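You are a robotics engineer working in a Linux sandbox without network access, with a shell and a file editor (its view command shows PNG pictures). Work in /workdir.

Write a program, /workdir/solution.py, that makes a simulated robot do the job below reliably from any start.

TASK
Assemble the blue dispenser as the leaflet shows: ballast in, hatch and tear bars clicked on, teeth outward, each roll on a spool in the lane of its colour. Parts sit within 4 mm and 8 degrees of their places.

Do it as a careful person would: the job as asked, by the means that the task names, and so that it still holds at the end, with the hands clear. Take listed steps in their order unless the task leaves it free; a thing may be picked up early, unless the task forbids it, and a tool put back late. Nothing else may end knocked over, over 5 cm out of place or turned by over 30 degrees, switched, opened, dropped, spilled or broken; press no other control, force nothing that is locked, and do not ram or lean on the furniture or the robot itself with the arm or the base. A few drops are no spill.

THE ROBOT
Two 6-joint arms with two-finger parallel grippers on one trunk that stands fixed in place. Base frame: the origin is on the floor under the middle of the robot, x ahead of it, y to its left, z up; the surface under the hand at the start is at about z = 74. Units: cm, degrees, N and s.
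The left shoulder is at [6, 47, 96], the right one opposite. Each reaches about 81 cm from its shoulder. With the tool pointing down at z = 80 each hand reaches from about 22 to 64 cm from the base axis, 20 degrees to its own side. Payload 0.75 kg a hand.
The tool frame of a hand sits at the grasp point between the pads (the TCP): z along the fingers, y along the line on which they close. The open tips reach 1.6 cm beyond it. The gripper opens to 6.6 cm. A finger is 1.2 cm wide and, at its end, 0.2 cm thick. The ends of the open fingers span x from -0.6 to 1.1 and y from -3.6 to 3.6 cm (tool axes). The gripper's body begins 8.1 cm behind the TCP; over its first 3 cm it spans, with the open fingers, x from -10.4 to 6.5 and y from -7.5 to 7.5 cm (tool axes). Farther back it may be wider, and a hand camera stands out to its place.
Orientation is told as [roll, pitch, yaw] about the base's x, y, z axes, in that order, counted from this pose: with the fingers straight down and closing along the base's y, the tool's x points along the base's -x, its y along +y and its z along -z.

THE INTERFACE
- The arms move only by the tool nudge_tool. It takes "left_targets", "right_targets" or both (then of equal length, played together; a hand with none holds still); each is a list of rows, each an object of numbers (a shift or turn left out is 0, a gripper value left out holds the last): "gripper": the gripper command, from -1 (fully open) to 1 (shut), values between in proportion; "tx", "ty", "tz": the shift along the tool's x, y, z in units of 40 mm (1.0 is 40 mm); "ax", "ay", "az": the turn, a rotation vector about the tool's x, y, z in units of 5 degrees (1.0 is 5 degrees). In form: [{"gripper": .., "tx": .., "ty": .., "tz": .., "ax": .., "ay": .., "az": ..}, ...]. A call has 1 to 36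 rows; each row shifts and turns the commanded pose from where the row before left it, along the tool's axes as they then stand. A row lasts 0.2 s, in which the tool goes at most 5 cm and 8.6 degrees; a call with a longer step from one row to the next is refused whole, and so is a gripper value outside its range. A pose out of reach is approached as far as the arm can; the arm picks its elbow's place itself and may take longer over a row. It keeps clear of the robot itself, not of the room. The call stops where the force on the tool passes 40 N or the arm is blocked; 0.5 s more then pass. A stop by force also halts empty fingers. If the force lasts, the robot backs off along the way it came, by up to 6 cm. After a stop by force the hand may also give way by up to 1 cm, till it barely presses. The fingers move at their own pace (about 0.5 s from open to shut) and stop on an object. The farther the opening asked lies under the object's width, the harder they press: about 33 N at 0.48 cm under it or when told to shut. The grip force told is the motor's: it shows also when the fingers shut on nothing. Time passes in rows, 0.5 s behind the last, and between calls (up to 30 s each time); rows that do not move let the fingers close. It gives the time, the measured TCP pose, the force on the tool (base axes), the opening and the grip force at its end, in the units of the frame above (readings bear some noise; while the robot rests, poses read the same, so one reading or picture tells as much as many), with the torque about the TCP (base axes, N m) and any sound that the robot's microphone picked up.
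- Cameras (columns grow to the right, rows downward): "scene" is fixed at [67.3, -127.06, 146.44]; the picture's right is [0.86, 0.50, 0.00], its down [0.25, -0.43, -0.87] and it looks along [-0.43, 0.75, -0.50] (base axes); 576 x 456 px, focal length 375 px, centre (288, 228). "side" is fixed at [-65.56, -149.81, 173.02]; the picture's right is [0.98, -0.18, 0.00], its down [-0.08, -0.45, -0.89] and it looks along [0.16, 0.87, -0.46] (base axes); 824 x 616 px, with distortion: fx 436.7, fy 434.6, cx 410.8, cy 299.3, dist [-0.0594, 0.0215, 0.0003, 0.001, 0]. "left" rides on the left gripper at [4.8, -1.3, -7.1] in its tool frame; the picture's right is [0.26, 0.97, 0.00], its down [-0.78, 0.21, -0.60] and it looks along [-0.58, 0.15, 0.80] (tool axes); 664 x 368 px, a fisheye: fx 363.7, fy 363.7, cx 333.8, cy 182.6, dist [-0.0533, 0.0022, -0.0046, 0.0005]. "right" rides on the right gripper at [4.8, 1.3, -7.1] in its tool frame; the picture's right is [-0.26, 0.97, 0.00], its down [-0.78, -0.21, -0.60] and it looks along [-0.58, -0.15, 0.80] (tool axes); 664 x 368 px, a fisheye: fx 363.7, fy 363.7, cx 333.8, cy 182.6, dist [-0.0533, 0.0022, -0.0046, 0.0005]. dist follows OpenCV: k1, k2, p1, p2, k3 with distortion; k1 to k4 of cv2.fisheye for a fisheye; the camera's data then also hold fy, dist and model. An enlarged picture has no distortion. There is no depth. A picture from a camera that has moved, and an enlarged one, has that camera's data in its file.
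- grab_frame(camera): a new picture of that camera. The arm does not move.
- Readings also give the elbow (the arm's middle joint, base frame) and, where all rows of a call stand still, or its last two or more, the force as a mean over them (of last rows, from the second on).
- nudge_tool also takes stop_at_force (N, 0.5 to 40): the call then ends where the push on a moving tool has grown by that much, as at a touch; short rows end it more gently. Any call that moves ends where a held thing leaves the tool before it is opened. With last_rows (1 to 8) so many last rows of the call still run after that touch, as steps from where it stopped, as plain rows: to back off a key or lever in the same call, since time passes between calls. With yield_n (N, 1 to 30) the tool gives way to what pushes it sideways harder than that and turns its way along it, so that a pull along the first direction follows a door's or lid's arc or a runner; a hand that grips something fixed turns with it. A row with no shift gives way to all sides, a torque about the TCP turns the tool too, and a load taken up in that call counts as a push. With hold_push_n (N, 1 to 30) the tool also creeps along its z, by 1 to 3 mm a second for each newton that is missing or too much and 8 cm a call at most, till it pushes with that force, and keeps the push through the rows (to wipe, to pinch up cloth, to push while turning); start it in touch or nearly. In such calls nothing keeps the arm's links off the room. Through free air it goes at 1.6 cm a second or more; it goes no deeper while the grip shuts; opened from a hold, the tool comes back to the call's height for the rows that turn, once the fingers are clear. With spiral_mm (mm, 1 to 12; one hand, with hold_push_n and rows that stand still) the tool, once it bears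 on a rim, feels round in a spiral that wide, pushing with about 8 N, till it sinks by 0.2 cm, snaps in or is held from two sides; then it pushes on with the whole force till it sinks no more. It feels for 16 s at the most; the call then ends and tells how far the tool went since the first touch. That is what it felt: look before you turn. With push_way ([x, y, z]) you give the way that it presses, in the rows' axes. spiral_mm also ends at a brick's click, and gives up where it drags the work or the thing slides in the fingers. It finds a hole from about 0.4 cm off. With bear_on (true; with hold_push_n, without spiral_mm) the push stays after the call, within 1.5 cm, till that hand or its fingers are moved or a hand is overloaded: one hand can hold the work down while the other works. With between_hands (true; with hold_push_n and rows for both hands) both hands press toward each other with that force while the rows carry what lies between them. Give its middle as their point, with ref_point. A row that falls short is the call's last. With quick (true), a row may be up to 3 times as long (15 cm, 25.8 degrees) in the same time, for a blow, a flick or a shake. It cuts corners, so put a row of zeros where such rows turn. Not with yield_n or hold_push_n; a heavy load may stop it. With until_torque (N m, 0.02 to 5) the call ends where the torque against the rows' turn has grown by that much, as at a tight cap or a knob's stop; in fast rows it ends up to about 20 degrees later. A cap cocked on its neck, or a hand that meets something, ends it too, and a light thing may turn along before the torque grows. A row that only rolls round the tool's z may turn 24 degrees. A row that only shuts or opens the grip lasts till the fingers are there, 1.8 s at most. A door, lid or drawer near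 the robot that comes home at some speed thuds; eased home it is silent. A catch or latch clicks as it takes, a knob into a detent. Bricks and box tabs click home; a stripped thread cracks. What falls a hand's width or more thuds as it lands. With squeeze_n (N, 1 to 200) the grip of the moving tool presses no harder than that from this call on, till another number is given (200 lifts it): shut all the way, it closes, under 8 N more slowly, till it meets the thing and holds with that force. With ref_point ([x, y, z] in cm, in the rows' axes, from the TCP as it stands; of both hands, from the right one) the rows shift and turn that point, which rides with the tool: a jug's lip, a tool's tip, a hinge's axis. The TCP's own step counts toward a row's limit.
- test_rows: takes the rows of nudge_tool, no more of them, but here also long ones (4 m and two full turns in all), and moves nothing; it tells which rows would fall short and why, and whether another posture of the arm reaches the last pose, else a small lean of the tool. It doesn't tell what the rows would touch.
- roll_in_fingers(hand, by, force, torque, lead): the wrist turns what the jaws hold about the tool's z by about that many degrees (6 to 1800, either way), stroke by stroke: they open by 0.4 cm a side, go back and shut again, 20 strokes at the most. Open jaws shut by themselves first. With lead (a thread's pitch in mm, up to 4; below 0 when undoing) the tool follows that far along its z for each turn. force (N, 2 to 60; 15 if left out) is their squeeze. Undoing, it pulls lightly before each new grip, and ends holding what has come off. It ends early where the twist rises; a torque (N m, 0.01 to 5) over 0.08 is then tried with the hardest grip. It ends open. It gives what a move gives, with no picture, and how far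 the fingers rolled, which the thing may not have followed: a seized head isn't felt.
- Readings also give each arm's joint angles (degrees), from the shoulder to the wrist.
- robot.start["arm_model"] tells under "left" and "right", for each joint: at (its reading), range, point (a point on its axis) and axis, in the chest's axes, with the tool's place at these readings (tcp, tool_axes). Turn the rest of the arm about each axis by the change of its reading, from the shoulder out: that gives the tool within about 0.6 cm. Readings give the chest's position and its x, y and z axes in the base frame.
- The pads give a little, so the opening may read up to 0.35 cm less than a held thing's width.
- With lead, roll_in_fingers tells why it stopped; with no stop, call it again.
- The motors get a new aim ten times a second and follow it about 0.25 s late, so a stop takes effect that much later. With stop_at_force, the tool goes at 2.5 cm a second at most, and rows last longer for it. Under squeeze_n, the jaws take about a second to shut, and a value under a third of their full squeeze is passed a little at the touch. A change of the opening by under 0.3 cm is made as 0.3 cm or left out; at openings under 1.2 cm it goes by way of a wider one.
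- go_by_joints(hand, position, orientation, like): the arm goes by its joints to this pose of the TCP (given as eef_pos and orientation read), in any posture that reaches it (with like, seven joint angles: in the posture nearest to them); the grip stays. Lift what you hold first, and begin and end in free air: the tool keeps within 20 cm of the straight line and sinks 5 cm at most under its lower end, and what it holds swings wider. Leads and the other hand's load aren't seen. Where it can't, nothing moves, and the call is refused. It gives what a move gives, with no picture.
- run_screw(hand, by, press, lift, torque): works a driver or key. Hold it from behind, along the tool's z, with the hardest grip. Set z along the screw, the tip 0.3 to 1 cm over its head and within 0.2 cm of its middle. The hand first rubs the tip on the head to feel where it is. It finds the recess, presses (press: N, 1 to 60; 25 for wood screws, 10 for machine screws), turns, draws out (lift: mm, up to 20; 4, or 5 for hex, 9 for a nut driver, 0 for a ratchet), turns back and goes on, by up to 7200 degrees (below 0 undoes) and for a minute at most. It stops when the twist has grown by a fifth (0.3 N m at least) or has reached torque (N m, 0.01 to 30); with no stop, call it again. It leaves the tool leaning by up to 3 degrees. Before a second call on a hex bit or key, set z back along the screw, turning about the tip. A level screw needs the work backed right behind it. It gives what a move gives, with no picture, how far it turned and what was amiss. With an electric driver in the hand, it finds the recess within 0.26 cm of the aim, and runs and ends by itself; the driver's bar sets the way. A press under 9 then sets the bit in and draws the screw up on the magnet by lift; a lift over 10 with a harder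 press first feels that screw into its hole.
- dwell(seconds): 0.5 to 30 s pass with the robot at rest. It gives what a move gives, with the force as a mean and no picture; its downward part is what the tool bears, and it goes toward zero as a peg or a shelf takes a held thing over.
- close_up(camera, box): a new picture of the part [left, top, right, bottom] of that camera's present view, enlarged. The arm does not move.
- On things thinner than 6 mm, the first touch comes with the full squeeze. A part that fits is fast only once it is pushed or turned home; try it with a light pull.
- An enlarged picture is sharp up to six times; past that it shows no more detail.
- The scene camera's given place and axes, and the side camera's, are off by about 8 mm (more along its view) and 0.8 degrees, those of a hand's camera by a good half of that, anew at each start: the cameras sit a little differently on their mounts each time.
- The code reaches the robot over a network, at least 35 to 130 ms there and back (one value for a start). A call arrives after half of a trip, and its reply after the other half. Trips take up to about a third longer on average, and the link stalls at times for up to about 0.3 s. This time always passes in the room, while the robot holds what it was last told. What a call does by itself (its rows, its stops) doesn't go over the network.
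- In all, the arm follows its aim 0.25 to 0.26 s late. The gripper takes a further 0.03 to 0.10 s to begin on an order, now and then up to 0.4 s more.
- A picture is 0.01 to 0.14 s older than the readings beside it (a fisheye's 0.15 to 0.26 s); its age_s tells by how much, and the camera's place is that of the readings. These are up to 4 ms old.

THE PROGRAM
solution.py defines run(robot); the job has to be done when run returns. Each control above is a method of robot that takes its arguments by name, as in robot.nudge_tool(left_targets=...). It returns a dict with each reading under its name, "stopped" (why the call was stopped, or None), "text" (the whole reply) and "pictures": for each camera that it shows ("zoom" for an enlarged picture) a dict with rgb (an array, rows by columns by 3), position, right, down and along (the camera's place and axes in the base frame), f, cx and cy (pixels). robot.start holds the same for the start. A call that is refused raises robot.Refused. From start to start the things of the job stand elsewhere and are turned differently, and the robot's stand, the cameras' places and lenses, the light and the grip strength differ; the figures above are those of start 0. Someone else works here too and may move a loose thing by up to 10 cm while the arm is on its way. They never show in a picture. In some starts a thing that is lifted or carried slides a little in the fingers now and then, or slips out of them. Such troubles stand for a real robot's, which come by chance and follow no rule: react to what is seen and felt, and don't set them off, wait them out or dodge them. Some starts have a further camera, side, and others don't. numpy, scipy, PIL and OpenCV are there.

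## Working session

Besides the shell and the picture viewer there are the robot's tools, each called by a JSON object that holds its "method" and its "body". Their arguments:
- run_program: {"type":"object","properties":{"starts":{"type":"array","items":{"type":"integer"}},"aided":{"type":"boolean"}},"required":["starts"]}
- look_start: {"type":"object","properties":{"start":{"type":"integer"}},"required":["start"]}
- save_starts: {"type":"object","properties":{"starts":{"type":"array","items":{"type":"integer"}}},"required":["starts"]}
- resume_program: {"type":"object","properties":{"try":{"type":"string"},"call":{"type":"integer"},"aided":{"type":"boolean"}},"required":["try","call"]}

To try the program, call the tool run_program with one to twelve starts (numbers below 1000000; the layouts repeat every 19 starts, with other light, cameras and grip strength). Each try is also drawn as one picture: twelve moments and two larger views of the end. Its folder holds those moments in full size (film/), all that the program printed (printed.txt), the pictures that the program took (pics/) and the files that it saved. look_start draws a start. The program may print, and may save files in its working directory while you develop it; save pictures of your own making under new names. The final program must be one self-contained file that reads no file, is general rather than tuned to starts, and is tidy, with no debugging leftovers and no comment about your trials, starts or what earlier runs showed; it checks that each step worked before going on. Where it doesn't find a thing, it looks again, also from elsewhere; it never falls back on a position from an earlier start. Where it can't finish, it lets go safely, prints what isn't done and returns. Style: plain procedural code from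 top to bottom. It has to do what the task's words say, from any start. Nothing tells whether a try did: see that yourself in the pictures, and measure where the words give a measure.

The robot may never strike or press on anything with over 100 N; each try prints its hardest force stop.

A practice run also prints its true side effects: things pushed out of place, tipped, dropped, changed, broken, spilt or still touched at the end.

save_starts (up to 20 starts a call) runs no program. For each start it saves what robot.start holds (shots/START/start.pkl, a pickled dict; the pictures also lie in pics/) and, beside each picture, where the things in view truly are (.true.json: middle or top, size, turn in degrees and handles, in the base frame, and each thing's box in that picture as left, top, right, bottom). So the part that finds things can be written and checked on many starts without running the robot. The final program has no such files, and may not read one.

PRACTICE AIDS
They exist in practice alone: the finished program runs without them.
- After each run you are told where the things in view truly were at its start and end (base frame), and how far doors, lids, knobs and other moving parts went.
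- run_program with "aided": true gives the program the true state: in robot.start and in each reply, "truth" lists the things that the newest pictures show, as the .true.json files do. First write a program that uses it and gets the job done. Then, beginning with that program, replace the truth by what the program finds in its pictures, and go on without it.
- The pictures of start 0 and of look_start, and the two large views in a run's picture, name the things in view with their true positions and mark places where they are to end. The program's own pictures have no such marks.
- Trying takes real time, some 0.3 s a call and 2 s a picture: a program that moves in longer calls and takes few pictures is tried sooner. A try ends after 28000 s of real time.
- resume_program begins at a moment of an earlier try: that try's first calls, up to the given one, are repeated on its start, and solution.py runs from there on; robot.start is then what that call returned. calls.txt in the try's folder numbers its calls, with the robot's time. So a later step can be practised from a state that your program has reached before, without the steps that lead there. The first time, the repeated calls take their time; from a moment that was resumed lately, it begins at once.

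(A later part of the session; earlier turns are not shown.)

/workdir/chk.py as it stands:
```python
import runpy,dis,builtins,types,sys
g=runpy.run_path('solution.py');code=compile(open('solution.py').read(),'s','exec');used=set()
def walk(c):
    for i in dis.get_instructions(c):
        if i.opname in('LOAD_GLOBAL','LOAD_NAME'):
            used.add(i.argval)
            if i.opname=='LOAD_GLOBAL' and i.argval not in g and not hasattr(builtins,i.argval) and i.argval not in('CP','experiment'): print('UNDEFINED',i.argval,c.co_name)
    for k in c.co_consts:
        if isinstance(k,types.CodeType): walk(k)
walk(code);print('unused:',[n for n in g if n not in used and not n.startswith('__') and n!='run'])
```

```bash
cd /workdir && cat src/i_job.py; cat dev.py; cat build.sh
```

```text
# ---------------------------------------------------------------- the job

WELL, LID = pose((0, -5.36, 1.05)), pose((0, -5.36, 3.34))
POSTS = [pose((x, -9.525, 6.99)) for x in LANES]
AXLES = [pose((x, 3.77, 6.92), turn("y", 90)) for x in LANES]


def loose(*kinds):
    things = [thing for thing in known(*kinds) if "seat" not in thing]
    if not things:
        raise Trouble("no %s is in sight" % kinds[0])
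    return sorted(things, key=lambda thing: -1 if thing.get("hand") else thing["T"][0, 3])


def empty(seat):
    return all(gap(seat, thing["seat"])[0] > 0.1 for thing in STATE["things"] if "seat" in thing)


def install(thing, seats, height, extra, go_in, lift=0.0):
    """Brings a part over one of its seats in the body, sets it in by go_in, lets go and checks it."""
    body = known("body")[0]
    for _ in range(3):
        seat = seats[bring(thing, lifted(body["T"] @ seats, lift), extra)]
        if go_in(thing, line_up(thing, body, seat, height)):
            confirm(let_go(thing, extra), thing, body, seat, 0.4)
            if go_in is click and not STATE["snapped"]:
                raise Trouble("the %s came loose again" % thing["kind"])
            thing.update(seat=seat, T=body["T"] @ seat)
            return
        slide(thing["hand"], lifted(tool(thing["hand"]), height + 2 - miss(thing, body["T"] @ seat)[1]))
        see_held(thing)
    raise Trouble("the %s does not go in" % thing["kind"])


def enter_well(ballast, place):
    return sink(ballast, place, 2.0, 0.35, (4, 6, 9))


def fit_ballast(seat):
    install(loose("ballast")[0], alike("ballast", seat), 3.4, 0.38, enter_well, 1.25)


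def fit_hatch(seat):
    install(loose("hatch")[0], alike("hatch", seat), 0.9, 1.0, click)


def fit_bar(_):
    install(loose("bar")[0], np.array([post for post in POSTS if empty(post)]), 1.0, 1.0, click)


def stand_spool(spool):
    """Moves a spool from the table into a hole of the board, where a roll can be slipped over it."""
    board = loose("board")[0]
    free = [hole for hole in holes() if all(norm((hole - other["T"])[:2, 3]) > 7 for other in standing(spool, board))]
    seats = inv(board["T"]) @ np.vstack([alike("spool", hole) for hole in free or holes()])
    for radius in (0.2, 0.35):
        seat = seats[bring(spool, board["T"] @ seats, 1.4)]
        place = peek(spool, board, seat, 1.3)
        for spot in pose([(0, 0, 0)] + circle(radius, 0, 6)) @ place:
            hover(spool, spot, 1.2)
            if sink(spool, spot, 0.7, 0.35, (3,)):
                hand = let_go(spool, 1.4)
                spool["T"] = board["T"] @ seat
                see_standing(spool, close_view(hand, outline(spool)))
                return
    raise Trouble("the spool does not go into the board")


def push_home(hand, roll, spool):
    """Looks whether a roll has slid all the way down its spool, and pushes on its high side until it has."""
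    for _ in range(5):
        picture = close_view(hand, outline(roll))
        quality, T = best_fit(refine("roll", lifted(spool["T"], height), picture, UNSETTLED) for height in (0, 0.7, 1.4, 2.1, 2.8))
        if quality < SURE:
            break
        roll["T"], rim = T, apply(T, circle(4.7, 1.5))
        flush = see_standing(spool, picture)[2, 3] + 1.5
        if rim[:, 2].max() < flush + 0.35:
            forget(spool)
            roll.update(kind="reel", T=spool["T"])
            return
        hand = poke(rim[rim[:, 2].argmax()])
        for height in (0.8, 0.3, 4.5):
            slide(hand, lifted(tool(hand), flush + height - apply(tool(hand), TIP)[2]), OPEN if height > 1 else None, 0.3)
    forget(roll)
    raise Trouble("the roll does not slide down its spool")


def slip_on(roll):
    """Lowers a roll over a spool that stands in the board; the two then count as one reel."""
    spools = [spool for spool in loose("spool") if in_hole(spool)]
    seats = alike("roll", np.eye(4))
    for _ in range(3):
        index = bring(roll, np.vstack([lifted(spool["T"] @ seats, 2.2) for spool in spools]), 1.6)
        spool = spools[index // len(seats)]
        place = peek(roll, spool, seats[index % len(seats)], 3.5)
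        hover(roll, place, 3.5)
        in_bore = 1.5 - apply(inv(roll["in_hand"]), hand_points(roll["width"]))[:, 2].min()
        if dip(roll, place, in_bore + 0.5) < 2.4:
            return push_home(let_go(roll, 1.2), roll, spool)
        slide(roll["hand"], lifted(tool(roll["hand"]), 5.5 - miss(roll, place)[1]))
    raise Trouble("the roll does not go over the spool")


def enter_lane(reel, place):
    """The roll goes between the walls first; then the spool, which is square in the fingers, finds its notches."""
    if not sink(reel, place, 6.6, 4.6, (2,)):
        return False
    if miss(reel, place)[1] > 2.2:
        reel["in_hand"] = squared(reel)
        hover(reel, place, 3.0)
    return miss(reel, place)[1] < 0.4 or sink(reel, place, 2.2, 0.7, (4, 4, 5, 6))


def fit_roll(seat):
    lane = LANES.index(seat[0, 3])
    roll = min(loose("roll", "reel"), key=lambda thing: norm(thing["colour"] - STATE["lane colours"][lane]))
    if norm(roll["colour"] - STATE["lane colours"], axis=1).argmin() != lane:
        raise Trouble("no roll of this lane's colour is in sight")
    if roll["kind"] == "roll":
        for spool in loose("spool"):
            in_the_way = not roll.get("hand") and norm((spool["T"] - roll["T"])[:2, 3]) < 8
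            if not in_hole(spool) and (in_the_way or not any(map(in_hole, loose("spool")))):
                stand_spool(spool)
        slip_on(roll)
    install(roll, either_way_up(seat), 8.2, 1.0, enter_lane)


STEPS = [("the ballast", fit_ballast, WELL), ("the hatch", fit_hatch, LID)] + [("a tear bar", fit_bar, post) for post in POSTS] \
    + [("the roll of lane %d" % (lane + 1), fit_roll, axle) for lane, axle in enumerate(AXLES)]


def steps_left():
    return [step for step in STEPS if empty(step[2])]


def recover():
    """Looks at what the hands hold and at the whole table again."""
    for thing in STATE["things"]:
        if thing.get("hand"):
            try:
                see_held(thing)
            except Trouble:
                set_aside(thing)
    take_stock(take_survey(whole_table()))


def attempt(step, seat):
    """Does a step, looking at everything again after each mishap."""
    for tries in range(6):
        try:
            if tries:
                recover()
            return step(seat)
        except Trouble as trouble:
            print("Looking again, as %s." % trouble)
    raise Trouble("a step failed again and again")


def run(robot):
    wake_up(robot)
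    try:
        STATE["things"].append(find_body())
        learn_arms(known("body")[0])
        take_stock(take_survey(whole_table()))
        while steps_left():
            attempt(*steps_left()[0][1:])
    except (Trouble, robot.Refused) as trouble:
        print("Stopped, as %s. Not done: %s." % (trouble, ", ".join(step[0] for step in steps_left())))
    for hand in HANDS:
        if ARM[hand]["holds"]:
            set_aside(ARM[hand]["holds"])
        park(hand)

# ================= development harness
import pickle, time, traceback
np.set_printoptions(precision=2, suppress=True, linewidth=200)
LOG = []; SPENT = {}; T0 = time.time(); TAG = ['']
class Spy:
    def __init__(s, robot): s.r = robot; s.start = robot.start; s.Refused = robot.Refused; s.n = 0; s.reply = robot.start
    def __getattr__(s, name):
        def call(**kw):
            t0 = time.time(); r = getattr(s.r, name)(**kw); s.n += 1; SPENT[name] = SPENT.get(name, 0) + np.array([1, time.time() - t0])
            if name not in ('grab_frame', 'close_up'):
                s.reply = r
                LOG.append(dict(kind=name, n=s.n, kw=kw, r={k: v for k, v in r.items() if k != 'pictures'}, arm={h: dict(command=np.copy(ARM[h]['command']), side=np.copy(ARM[h]['side']), q=backward(h, read_pose(r, h))) for h in HANDS}))
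                extra = [l for l in r['text'].split('\n') if not l.startswith(('clock', 'left_', 'right_', 'chest', 'left joints', 'right joints', 'stops so far'))]
                if extra or r['stopped']: say('   >>', r['stopped'] or '', ' | '.join(extra)[:300])
            if r.get('truth'): STATE['truth'] = r['truth']
            return r
        return call
LINES = []
def say(*a): LINES.append('%4d ' % STATE['robot'].n + ' '.join(str(x) for x in a))
_prepared = prepared
def prepared(hand, picture):
    p = _prepared(hand, picture)
    q = {k: v for k, v in p.items() if k not in ('smooth', 'maps', 'rgb')}
    q['png'] = cv2.imencode('.jpg', p['rgb'], [cv2.IMWRITE_JPEG_QUALITY, 97, cv2.IMWRITE_JPEG_SAMPLING_FACTOR, cv2.IMWRITE_JPEG_SAMPLING_FACTOR_444])[1]
    LOG.append(dict(kind='pic', n=STATE['robot'].n, pic=q, tool=tool(hand), tag=TAG[-1], truth=STATE.get('truth'), opening=ARM[hand]['opening'], other=tool(OTHER[hand]),
                    things=[(t['kind'], where(t), t.get('hand')) for t in STATE['things']]))
    return p
def savelog():
    pickle.dump(LOG, open('log.pkl', 'wb')); open('trace.txt', 'w').write('\n'.join(LINES) + '\n')
def checkpoint():
    pickle.dump((ARM, {k: v for k, v in STATE.items() if k not in ('robot', 'reply')}, STATE['robot'].n), open('cp_%04d.pkl' % STATE['robot'].n, 'wb'))
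    say('CHECKPOINT')
_refine = refine
def refine(kind, T0, picture, spread, frame=None):
    q, T = _refine(kind, T0, picture, spread, frame)
    if picture.get('model') != 'fisheye' and TAG[-1].split(' ')[0] not in ('recover',):
        e = next(e for e in LOG[::-1] if e['kind'] == 'pic'); e.setdefault('fits', []).append((kind, T)); e.setdefault('priors', []).append((kind, T0, q))
        F = pose(T0[:3, 3]) if frame is None else frame
        say('     fit %-7s q=%.2f' % (kind, q), to_six(inv(F) @ T @ inv(T0) @ F))
    return q, T
def brief(x):
    if isinstance(x, dict) and 'kind' in x: return x['kind']
    if isinstance(x, dict) and 'G' in x: return 'w%.1f/t%.0f%s' % (x['width'], np.degrees(np.arccos(min(1, abs(x['G'][2, 2])))), '!' * x['rough'])
    if isinstance(x, np.ndarray) and x.shape == (4, 4): return str(x[:3, 3].round(1))
    if isinstance(x, tuple): return '(' + ' '.join(brief(y) for y in x) + ')'
    if isinstance(x, (float, np.floating)): return '%.2f' % x
    if isinstance(x, (str, int, bool, np.bool_, np.integer)) or x is None: return str(x)
    return '.'
def traced(name, before=True, after=None):
    f = globals()[name]
    def g(*a, **k):
        if before: say(name, *map(brief, a)); TAG.append(name + ' ' + ' '.join(brief(x) for x in a[:1] if isinstance(x, dict)))
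        n = STATE['robot'].n
        try: r = f(*a, **k)
        except Trouble as t: say('  !!', name, t); raise
        finally:
            if before: TAG.pop()
        if after: say('    ', name, after(r, *a), '(%d calls)' % (STATE['robot'].n - n))
        return r
    globals()[name] = g
for name in ('take', 'put_down', 'pass_over', 'line_up', 'peek', 'poke', 'push_home', 'let_go', 'confirm', 'slip_on', 'stand_spool', 'enter_lane', 'find_body', 'learn_arms', 'take_survey', 'recover', 'make_room', 'set_aside'): traced(name)
traced('settle', False, lambda r, *a: '%.2f' % r)
traced('seize', False, lambda r, t, h, *a: '%.2f' % ARM[h]['opening'])
PLACE = [np.eye(4)]
def _seat(r, hand, thing, base, seat): PLACE[:] = r[1], r[1] @ inv(seat), seat; return rel(thing)
def rel(thing):
    B = known('body')[0]['T'][:3, :3]; return '%s ang %.1f' % (B.T @ (where(thing) - PLACE[0])[:3, 3], miss(thing, PLACE[0])[2])
traced('see_seat', False, _seat)
traced('press', False, lambda r, h, f, n: '%g/%d %s F %s' % (f, n, rel(ARM[h]['holds']) if ARM[h]['holds'] else '', STATE['robot'].reply[h + '_contact_force']))
def spy_look(h):
    t = ARM[h]['holds']
    if not globals().get('CLICK_PICS') or t['kind'] != 'bar': return ''
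    b = known('body')[0]; P = close_view(h, np.vstack([outline(t), where(t)[:3, 3] + box(-4, 4, -4, 4, -1, 1)]))
    q1, T = _refine('bar', where(t), among_others(P, t), 2 * IN_HAND, tool(h) @ pose(TIP)); q2, B = _refine('body', PLACE[1], among_others(P, b), ON_TOP)
    LOG[-1].update(fits=[('bar', T), ('body', B)], priors=[('bar', T, q1), ('body', B, q2)]); six = to_six(inv(B @ PLACE[2]) @ T)
    return 'SEEN %s slid %s q %.2f %.2f' % (six, to_six(inv(where(t)) @ T)[1:4], q1, q2)
_bear = bear_down
def bear_down(h, f):
    if f == 20: say('   before', spy_look(h))
    _bear(h, f); F = STATE['robot'].reply[h + '_contact_force']; say('    bear_down', f, rel(ARM[h]['holds']) if ARM[h]['holds'] else '', 'F', F, spy_look(h) if f == 20 or f > 20 and not STATE['snapped'] else '')
traced('wiggle', False, lambda r, h, f: rel(ARM[h]['holds']))
traced('dip', False, lambda r, t, p, h: '%.2f: %s' % (h, rel(t)))
traced('take_stock', False, lambda r, *a: ' '.join('%s[%.0f,%.0f]' % (t['kind'], *where(t)[:2, 3]) for t in STATE['things']))
traced('plan', False, lambda r, *a: brief(r))
_grip = grip
def grip(hand, opening, **k):
    kind = TAG[-1].split(' ')[-1]
    if opening or kind not in ('roll', 'reel') or not globals().get('SQUASH_PICS'): return _grip(hand, opening, **k)
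    t = min(known(kind), key=lambda t: norm(where(t)[:3, 3] - tool(hand)[:3, 3])); TAG.append('squash ' + TAG[-1])
    close_view(hand, outline(t)); r = _grip(hand, opening, **k); close_view(hand, outline(t)); TAG.pop()
    return r
_attempt = attempt
def attempt(step, arguments):
    checkpoint(); say('=====', step.__name__, 'real %.0f clock %s' % (time.time() - T0, STATE['robot'].reply['clock'])); return _attempt(step, arguments)
_recover = recover
def recover():
    checkpoint()
    if globals().get('STOP_AT_RECOVER', 99) <= STATE.setdefault('recovers', 0): raise RuntimeError('too many recoveries')
    STATE['recovers'] += 1
    return _recover()
def restore(robot):
    import base64, zlib
    arm, state, n = pickle.loads(zlib.decompress(base64.b64decode(CP)))
    ARM.update(arm); STATE.update(snapped=False, tabletop=np.zeros(GRID, bool)); STATE.update(state); STATE['robot'] = Spy(robot); STATE['robot'].n = n; take_readings(robot.start)
_run = run
def run(robot):
    try:
        if 'CP' in globals():
            restore(robot)
            if 'experiment' in globals(): return experiment()
            if len(STATE['things']) == 1: take_stock(take_survey(whole_table()))
            for _ in range(globals().get('COUNT', 8)):
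                if steps_left(): attempt(*steps_left()[0][1:])
        else: _run(Spy(robot))
    except Exception:
        tb = traceback.format_exc(); say(tb); print(*[l for l in tb.split('\n') if 'File' in l][-2:], tb.split('\n')[-2])
    finally:
        say('END real %.0f cpu %.0f' % (time.time() - T0, time.process_time()), SPENT); savelog(); print('seated', sum('seat' in t for t in STATE['things']), 'calls', STATE['robot'].n, 'real %.0f' % (time.time() - T0))
#!/bin/bash
# build.sh files... : sources + dev harness + experiment
cd /workdir; cat src/[a-z]_*.py "$@" > solution.py; python3 chk.py
```

```bash
cd /workdir && cat src/b_edges.py
```

```text
# ---------------------------------------------------------------- shapes, as convex solids with edges

def box(x0, x1, y0, y1, z0, z1):
    return [(x, y, z) for x in (x0, x1) for y in (y0, y1) for z in (z0, z1)]


def slab(x0, x1, outline):
    return [(x, y, z) for x in (x0, x1) for y, z in outline]


def loop(points):
    return [(points[i - 1], points[i]) for i in range(len(points))]


def circle(radius, z, count=48):
    return [(radius * np.cos(a), radius * np.sin(a), z) for a in np.arange(count) * 2 * np.pi / count]


def faces(solid):
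    planes = ConvexHull(np.array(solid, float)).equations
    return planes[np.unique(planes.round(4), axis=0, return_index=True)[1]]


def shape(solids, lines=(), rounded=(), step=0.2):
    """Points along the edges of solids and along drawn lines; rounded solids only hide what is behind."""
    planes = [faces(solid) for solid in solids]
    edges = [(a, b, True) for a, b in lines]
    for solid, own in zip(solids, planes):
        touching = np.abs(np.array(solid) @ own[:, :3].T + own[:, 3]) < 1e-3
        for i, j in itertools.combinations(range(len(solid)), 2):
            shared = own[touching[i] & touching[j], :3]
            if len(shared) == 2 and shared[0] @ shared[1] < 0.85:
                edges.append((solid[i], solid[j], False))
    points, ways, drawn = [], [], []
    for a, b, is_line in edges:
        a, b = np.array(a, float), np.array(b, float)
        count = max(1, int(norm(b - a) / step))
        points += [a + (b - a) * (k + 0.5) / count for k in range(count)]
        ways += [(b - a) / norm(b - a)] * count
        drawn += [is_line] * count
    points, ways = np.array(points), np.array(ways)
    u = np.cross(ways, [0.31, 0.57, 0.76])
    u /= norm(u, axis=1, keepdims=True)
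    filled = np.zeros(len(points))
    for a in np.arange(24) * np.pi / 12 if solids else ():
        probe = points + 0.02 * (np.cos(a) * u + np.sin(a) * np.cross(ways, u))
        filled += np.any([(probe @ own[:, :3].T + own[:, 3]).max(1) < 0 for own in planes], axis=0)
    real = np.array(drawn) | ((np.abs(filled - 12) > 1.5) & (filled < 22))
    return {"points": points[real], "ways": ways[real], "planes": planes + [faces(solid) for solid in rounded]}


def thinned(model, keep):
    return dict(model, points=model["points"][keep], ways=model["ways"][keep])


def hidden(planes, points, eye, grazing=0.0):
    """Which points have a solid before them, or within that angle (in radians) of their line of sight."""
    result = np.zeros(len(points), bool)
    rays = eye - points
    cones = grazing * norm(rays, axis=1, keepdims=True)
    for own in planes:
        outside, rate = points @ own[:, :3].T + own[:, 3] + 0.03, rays @ own[:, :3].T - cones
        along = -outside / np.where(np.abs(rate) < 1e-9, 1e-9, rate)
        result |= np.where(rate < 0, along, 0).max(1).clip(0) < np.where(rate >= 0, along, 1).min(1).clip(None, 1)
    return result


def fingers(opening, length, margin=0.0):
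    """The two wedge-shaped fingers in the tool frame."""
    return [[(TIP[0] + x, side * (opening / 2 + y), TIP[2] - back + (0 if back else margin))
             for back in (0, length)
             for x in (0.5 + 0.192 * back + margin, -0.5 - 0.363 * back - margin)
             for y in (-0.01 + 0.101 * back - margin, 0.175 + 0.443 * back + margin)] for side in (-1, 1)]


def finger_planes(opening):
    """The fingers with their round bosses, as far as they hide things."""
    bosses = [[(1.9 + x, side * (opening / 2 + y), z - 5.08) for x, z, _ in circle(0.88, 0, 12) for y in (0.95, 2.7)]
              for side in (-1, 1)]
    return [faces(solid) for solid in fingers(opening, 8.0, 0.06) + bosses]


def body_shape():
    half, end, deck, floor, wall, notch = 8.9, 10.75, 3.79, 1.02, 1.75, 2.45
    solids = [box(-half, half, -end, end, 0, floor), box(-half, half, -end, -6.88, floor, deck),
              box(-half, half, -3.84, -2.37, floor, deck), box(-half, -5.03, -6.88, -3.84, floor, deck),
              box(5.03, half, -6.88, -3.84, floor, deck)]
    front = [(-2.37, floor), (-2.37, 4.55), (-0.7, 6.71), (1.13, 8.55), (2.67, 9.13)]
    back = [(4.85, 9.13), (6.38, 8.88), (8.94, 7.36), (end, 4.02), (end, floor)]
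    lines = []
    for x in LANES:
        solids.append(slab(x - 1.79, x + 1.79, [(-end, deck), (-10.46, 6.99), (-8.58, 6.99), (-7.99, deck)]))
        solids.append(box(x - 1.07, x + 1.07, -9.8, -9.25, 6.99, 7.55))
        for a, b in ((x - wall, x - notch), (x + wall, x + notch)):
            solids.append(slab(a, b, front + [(3.3, 8.1), (3.3, floor)]))
            solids.append(slab(a, b, back + [(4.23, floor), (4.23, 8.1)]))
            solids.append(box(a, b, 3.3, 4.23, floor, 6.52))
        lines += loop([(x - 1.51, -3.19, deck), (x + 1.51, -3.19, deck), (x + 1.51, -2.45, deck), (x - 1.51, -2.45, deck)])
        lines += loop([(x - 1.63, -end, 0.95), (x + 1.63, -end, 0.95), (x + 1.63, -end, 2.8), (x - 1.63, -end, 2.8)])
    borders = [-half] + [x + side * notch for x in LANES for side in (-1, 1)] + [half]
    solids += [slab(a, b, front + back) for a, b in zip(borders[::2], borders[1::2])]
    return shape(solids, lines)


def tube(inner, outer, z0, z1, count=16):
    rims = [circle(radius, z, count) for radius in (inner / np.cos(np.pi / count), outer) for z in (z0, z1)]
    return [[rim[i - 1] for rim in rims] + [rim[i] for rim in rims] for i in range(count)]


def round_shape(circles, rounded, drums):
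    """Circles (radius, height) on both faces of a thing that is alike either way up; drums show an outline."""
    rims = [np.array(circle(radius, side * z, int(16 + 40 * radius))) for radius, z in circles for side in (-1, 1)]
    points = np.vstack(rims)
    ways = np.cross([0, 0, 1], points)
    return dict(points=points, ways=ways / norm(ways, axis=1, keepdims=True), drums=drums,
                planes=[faces(solid) for solid in rounded])


def bar_shape():
    teeth = [(0.1505 * (i - 11), -1.395 if i % 2 else -1.245, 1.11) for i in range(23)]
    block = box(-1.695, 1.695, -0.785, 0.785, 0, 1.11)
    model = shape([block, box(-1.695, 1.695, -1.23, -0.785, 0.91, 1.11)], list(zip(teeth, teeth[1:])), step=0.1)
    x, y, z = model["points"].T
    x[(np.abs(x) > 1.69) & (y > -0.785) & (z > 1.1)] *= 0.977      # the block's ends are bevelled
    return dict(thinned(model, np.abs(y + 1.23) > 1e-3),
                from_afar=shape([block, box(-1.695, 1.695, -1.32, -0.785, 0.91, 1.11)], step=0.15))


def board_shape():
    rims = [line for y in HOLES for line in loop(np.add(circle(0.45, 1.2, 24), (0, y, 0)))]
    return shape([box(-3.6, 3.6, -14, 14, 0, 1.2)], rims, step=0.3)


LANES = (-5.61, 0.0, 5.61)
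HOLES = (-10.0, 0.0, 10.0)
ROLL_EDGES, ROLL_WALL = [(5.41, 1.5), (4.06, 1.5), (3.82, 1.5)], tube(3.82, 5.41, -1.5, 1.5)
SPOOL_EDGES = [(3.59, 1.5), (3.3, 1.5), (3.3, 0.2), (0.8, 0.2), (0.8, 1.5), (0.32, 2.2)]
SPOOL_CORE = [circle(radius, -z, 16) + circle(radius, z, 16) for radius, z in ((3.5, 0.2), (0.8, 1.5), (0.4, 2.1))]
STUBS = [(0.4, -2.1, -1.6), (0.4, 1.6, 2.1)]
MODELS = {"body": body_shape(), "bar": bar_shape(),
          "ballast": shape([box(-4.885, 4.885, -1.385, 1.385, 0, 1.18), box(-2.48, 2.48, -0.585, 0.585, 1.18, 2.08)]),
          "hatch": shape([box(-4.88, 4.88, -1.43, 1.43, 0, 0.45), box(-5.37, 5.37, -1.865, 1.865, 0.45, 0.73),
                          box(-2.125, 2.125, -0.575, 0.575, 0.73, 1.8)]),
          "board": board_shape(),
          "roll": round_shape(ROLL_EDGES, ROLL_WALL, [(5.41, -1.4, 1.4)]),
          "spool": round_shape(SPOOL_EDGES + [(3.75, 1.34)], tube(3.3, 3.62, -1.5, 1.5) + SPOOL_CORE
                               + tube(3.5, 3.75, -1.3, 1.3, 12), [(3.75, -1.2, 1.2)] + STUBS),
          "reel": round_shape(ROLL_EDGES + SPOOL_EDGES, tube(3.3, 5.41, -1.5, 1.5) + SPOOL_CORE,
                              [(5.41, -1.4, 1.4)] + STUBS)}
SQUASH = pose((0, 4.6, 0.8), np.diag([1, 0.96, 1])) @ pose((0, -4.6, -0.8))     # of a roll that is held by its wall
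PLAY = 0.15     # of a spool in its roll
MODELS.update({"pinched " + kind: dict(MODELS[kind], squashed=True) for kind in ("roll", "reel")})


# ---------------------------------------------------------------- pictures, and fitting shapes to them

def project(picture, points):
    """Pixels of points given in the camera's axes."""
    x, y, z = np.moveaxis(points, -1, 0)
    if picture.get("model") == "fisheye":
        radius = np.hypot(x, y) + 1e-9
        angle = np.arctan2(radius, z)
        scale = angle * np.polyval([*picture["dist"][::-1], 1], angle * angle) / radius
    else:
        scale = 1 / np.maximum(z, 1e-3)
    return np.stack([picture["cx"] + picture["f"] * scale * x, picture["cy"] + picture.get("fy", picture["f"]) * scale * y], -1)


def prepared(hand, picture):
    """Adds what the fits need: the camera's true pose, a smoothed copy, and what stands before the lens."""
    arm = ARM[hand]
    return dict(picture, hand=hand, q=arm["q"], camera=tool(hand) @ arm["mount"], maps={},
                smooth=cv2.GaussianBlur(np.sqrt(picture["rgb"].astype(np.float32) + 10), (0, 0), 0.8),
                screens=[(arm["mount"], finger_planes(arm["opening"]))])


def wide_view(hand):
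    return prepared(hand, STATE["robot"].grab_frame(camera=hand)["pictures"][hand])


def close_view(hand, points, margin=15):
    """An enlarged picture that takes in these points of the room."""
    lens = ARM[hand]["lens"]
    height, width = lens["rgb"].shape[:2]
    pixels = project(lens, apply(inv(tool(hand) @ ARM[hand]["mount"]), np.atleast_2d(points)))
    low, high = pixels.min(0).clip(0, (width, height)), pixels.max(0).clip(0, (width, height))
    half = int(np.clip((high - low).max() / 2 + margin, 40, height / 2))
    u, v = ((low + high) / 2).clip(half, (width - half, height - half)).astype(int).tolist()
    reply = STATE["robot"].close_up(camera=hand, box=[u - half, v - half, u + half, v + half])
    return prepared(hand, reply["pictures"]["zoom"])


def in_sight(picture, points):
    """Which points (camera axes) lie in the picture with nothing before them."""
    height, width = picture["rgb"].shape[:2]
    pixels = project(picture, points)
    seen = (points[:, 2] > 1) & np.all((pixels > 3) & (pixels < (width - 4, height - 4)), axis=1)
    for frame, planes in picture["screens"]:
        seen[seen] = ~hidden(planes, apply(frame, points[seen]), frame[:3, 3])
    return seen


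def visible(model, picture, T):
    """The edge points that show in the picture, spread evenly over it."""
    eye = inv(T)[:3, 3]
    if picture["f"] / norm(eye) < 20:
        model = model.get("from_afar", model)
    for radius, z0, z1 in model.get("drums", ()):
        if norm(eye[:2]) > radius + 0.5:
            spread = np.degrees(np.arccos(radius / norm(eye[:2])))
            sides = [turn("z", heading(eye) + side * spread) @ (radius, 0, z)
                     for side in (-1, 1) for z in np.arange(z0, z1, 0.1)]
            model = dict(model, points=np.vstack([model["points"], sides]),
                         ways=np.vstack([model["ways"], [(0, 0, 1)] * len(sides)]))
    seen = in_sight(picture, apply(T, model["points"]))
    seen[seen] = ~hidden(model["planes"], model["points"][seen], eye, 0.05)
    model = thinned(model, seen)
    if not seen.any():
        return model
    if model.get("squashed"):
        tape = norm(model["points"][:, :2], axis=1, keepdims=True) > 3.8
        model["points"] = np.where(tape, apply(SQUASH, model["points"]), model["points"] + (0, PLAY, 0))
    pixels = project(picture, apply(T, model["points"]))
    spacing = np.clip(np.ptp(pixels, axis=0).max() / 70, 1, 7)
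    return thinned(model, np.unique((pixels // spacing) @ (1, 1e4), return_index=True)[1])


def edge_pixels(model, picture, T):
    pixels = project(picture, apply(T, model["points"]))
    along = project(picture, apply(T, model["points"] + 0.01 * model["ways"])) - pixels
    return pixels, along / (norm(along, axis=-1, keepdims=True) + 1e-9)


def nearest_edges(model, picture, T, reach):
    """For each model point the image edge beside it: its pixel, its normal and its strength."""
    pixels, along = edge_pixels(model, picture, T)
    normal, steps = np.c_[-along[:, 1], along[:, 0]], np.arange(-reach - 2, reach + 3)
    profile = 0
    for shift in range(-2, 3):
        at = ((pixels + shift * along)[:, None] + steps[None, :, None] * normal[:, None]).astype(np.float32)
        profile = profile + cv2.remap(picture["smooth"], at[..., 0], at[..., 1], cv2.INTER_LINEAR,
                                      borderMode=cv2.BORDER_REPLICATE) / 5
    slope = norm(profile[:, 2:] - profile[:, :-2], axis=2)
    before, here, after = slope[:, :-2], slope[:, 1:-1], slope[:, 2:]
    strength = np.where((here >= before) & (here > after) & (here > 0.15), np.minimum(here / 0.8, 1), 0)
    offset = steps[2:-2] + (0.5 * (before - after) / np.minimum(before - 2 * here + after, -1e-6)).clip(-1, 1)
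    best = np.arange(len(pixels)), (strength * np.exp(-0.5 * (steps[2:-2] / (0.6 * reach)) ** 2)).argmax(1)
    return pixels + normal * offset[best][:, None], normal, strength[best]


def fit(model, picture, T, spread, reaches=(12, 9, 7, 5, 4, 3, 3), frame=None, six=np.zeros(6)):
    """Draws the pose T (camera axes) onto the picture's edges. It may go by about spread along and about
    the axes of a frame, beginning at six. Returns the share of edge points that match, and the pose."""
    frame = T if frame is None else frame
    within, prior = inv(frame) @ T, np.diag(4 / np.square(spread))
    for reach in reaches:
        seen = visible(model, picture, frame @ from_six(six) @ within)
        if len(seen["points"]) < 12:
            return 0.0, T
        found, normal, strength = nearest_edges(seen, picture, frame @ from_six(six) @ within, reach)

        def misses(at):
            return ((found - project(picture, apply(frame @ from_six(at) @ within, seen["points"]))) * normal).sum(-1)

        for _ in range(3):
            miss, *nudged = misses(six + 1e-3 * np.eye(7, 6, -1))
            slopes, weight = (miss - nudged).T / 1e-3, strength / (1 + (miss / (0.25 * reach)) ** 2) ** 2
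            six = six + np.linalg.solve(slopes.T @ (slopes * weight[:, None]) + prior,
                                        slopes.T @ (weight * miss) - prior @ six)
    return np.mean(strength * (np.abs(misses(six)) < 0.4 * reaches[-1])), frame @ from_six(six) @ within


def best_fit(fits):
    return max(fits, key=lambda pair: pair[0])


def edge_maps(picture, shrink):
    """How strongly an edge of each of eight directions passes through each pixel of a shrunk picture."""
    if shrink not in picture["maps"]:
        small = cv2.resize(picture["smooth"], None, fx=1 / shrink, fy=1 / shrink, interpolation=cv2.INTER_AREA)
        gx, gy = cv2.Sobel(small, cv2.CV_32F, 1, 0) / 4, cv2.Sobel(small, cv2.CV_32F, 0, 1) / 4
        maps = []
        for angle in np.arange(8, dtype=np.float32) * np.float32(np.pi / 8):
            across = norm(gx * np.cos(angle) + gy * np.sin(angle), axis=2)
            along = norm(gy * np.cos(angle) - gx * np.sin(angle), axis=2)
            edge = np.clip(across - 1.5 * along - 0.1, 0, 0.6) / 0.6
            maps.append(cv2.GaussianBlur(edge, (0, 0), 1.2) - cv2.GaussianBlur(edge, (0, 0), 6))
        picture["maps"][shrink] = np.array(maps)
    return picture["maps"][shrink]


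def directions(along):
    return np.round(np.arctan2(along[..., 0], -along[..., 1]) / (np.pi / 8)).astype(int) % 8


def search(model, picture, guesses, reach, shrink=3):
    """Shifts each guess across the picture by up to reach pixels; returns them, best match first."""
    reach = max(1, int(reach / shrink))
    maps = np.pad(edge_maps(picture, shrink), ((0, 0), (reach + 1,) * 2, (reach + 1,) * 2))
    sample = thinned(model, np.random.default_rng(0).permutation(len(model["points"]))[:750])
    results = []
    for T in guesses:
        seen = visible(sample, picture, T)
        if len(seen["points"]) < 12:
            continue
        pixels, along = edge_pixels(seen, picture, T)
        bins, corners = directions(along), np.round((pixels + 0.5) / shrink + 0.5).astype(int)
        score = sum(maps[b, v:v + 2 * reach + 1, u:u + 2 * reach + 1] for b, (u, v) in zip(bins, corners))
        dv, du = (np.array(np.unravel_index(score.argmax(), score.shape)) - reach) * shrink
        middle = apply(T, seen["points"]).mean(0)
        shift = np.array([du, dv, 0]) * middle[2] / picture["f"]
        results.append((score.max() / (len(bins) + 20), pose(shift) @ T))
    return [T for _, T in sorted(results, key=lambda result: -result[0])]


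def explore(model, picture, T, spread, frame):
    """Scatters poses round T and lets the best ones climb on to the picture's edges.
    Returns their shifts and turns in the frame, best match first."""
    random, seen = STATE["random"], visible(model, picture, T)
    if len(seen["points"]) < 12:
        return np.zeros((1, 6))
    seen = thinned(seen, random.permutation(len(seen["points"]))[:130])
    size = np.ptp(project(picture, apply(T, seen["points"])), axis=0).max()

    def scores(sixes, coarseness):
        shrink = int(np.clip(coarseness * size / 500, 1, coarseness))
        maps = edge_maps(picture, shrink)
        pixels, along = edge_pixels(seen, picture, frame @ from_six(sixes.reshape(-1, 6)) @ inv(frame) @ T)
        at = (pixels / shrink).astype(int)
        u, v = np.moveaxis(at.clip(0, np.array(maps.shape[:0:-1]) - 1), -1, 0)
        return (maps[directions(along), v, u] * (u == at[..., 0]) * (v == at[..., 1])).sum(1).reshape(sixes.shape[:-1])

    sixes = random.normal(size=(1500, 6)) * spread * random.uniform(0, 1.6, (1500, 1))
    sixes = sixes[np.argsort(-scores(sixes, 10))]
    for keep, coarseness, step in ((20, 10, 0.3), (16, 6, 0.2), (12, 6, 0.12), (8, 3, 0.08), (6, 3, 0.04)):
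        tries = sixes[:keep, None] + random.normal(size=(keep, 50, 6)) * spread * step * np.linspace(0, 1.3, 50)[:, None]
        marks = scores(tries, coarseness)
        sixes = tries[np.arange(keep), marks.argmax(1)][np.argsort(-marks.max(1))]
    return sixes
```

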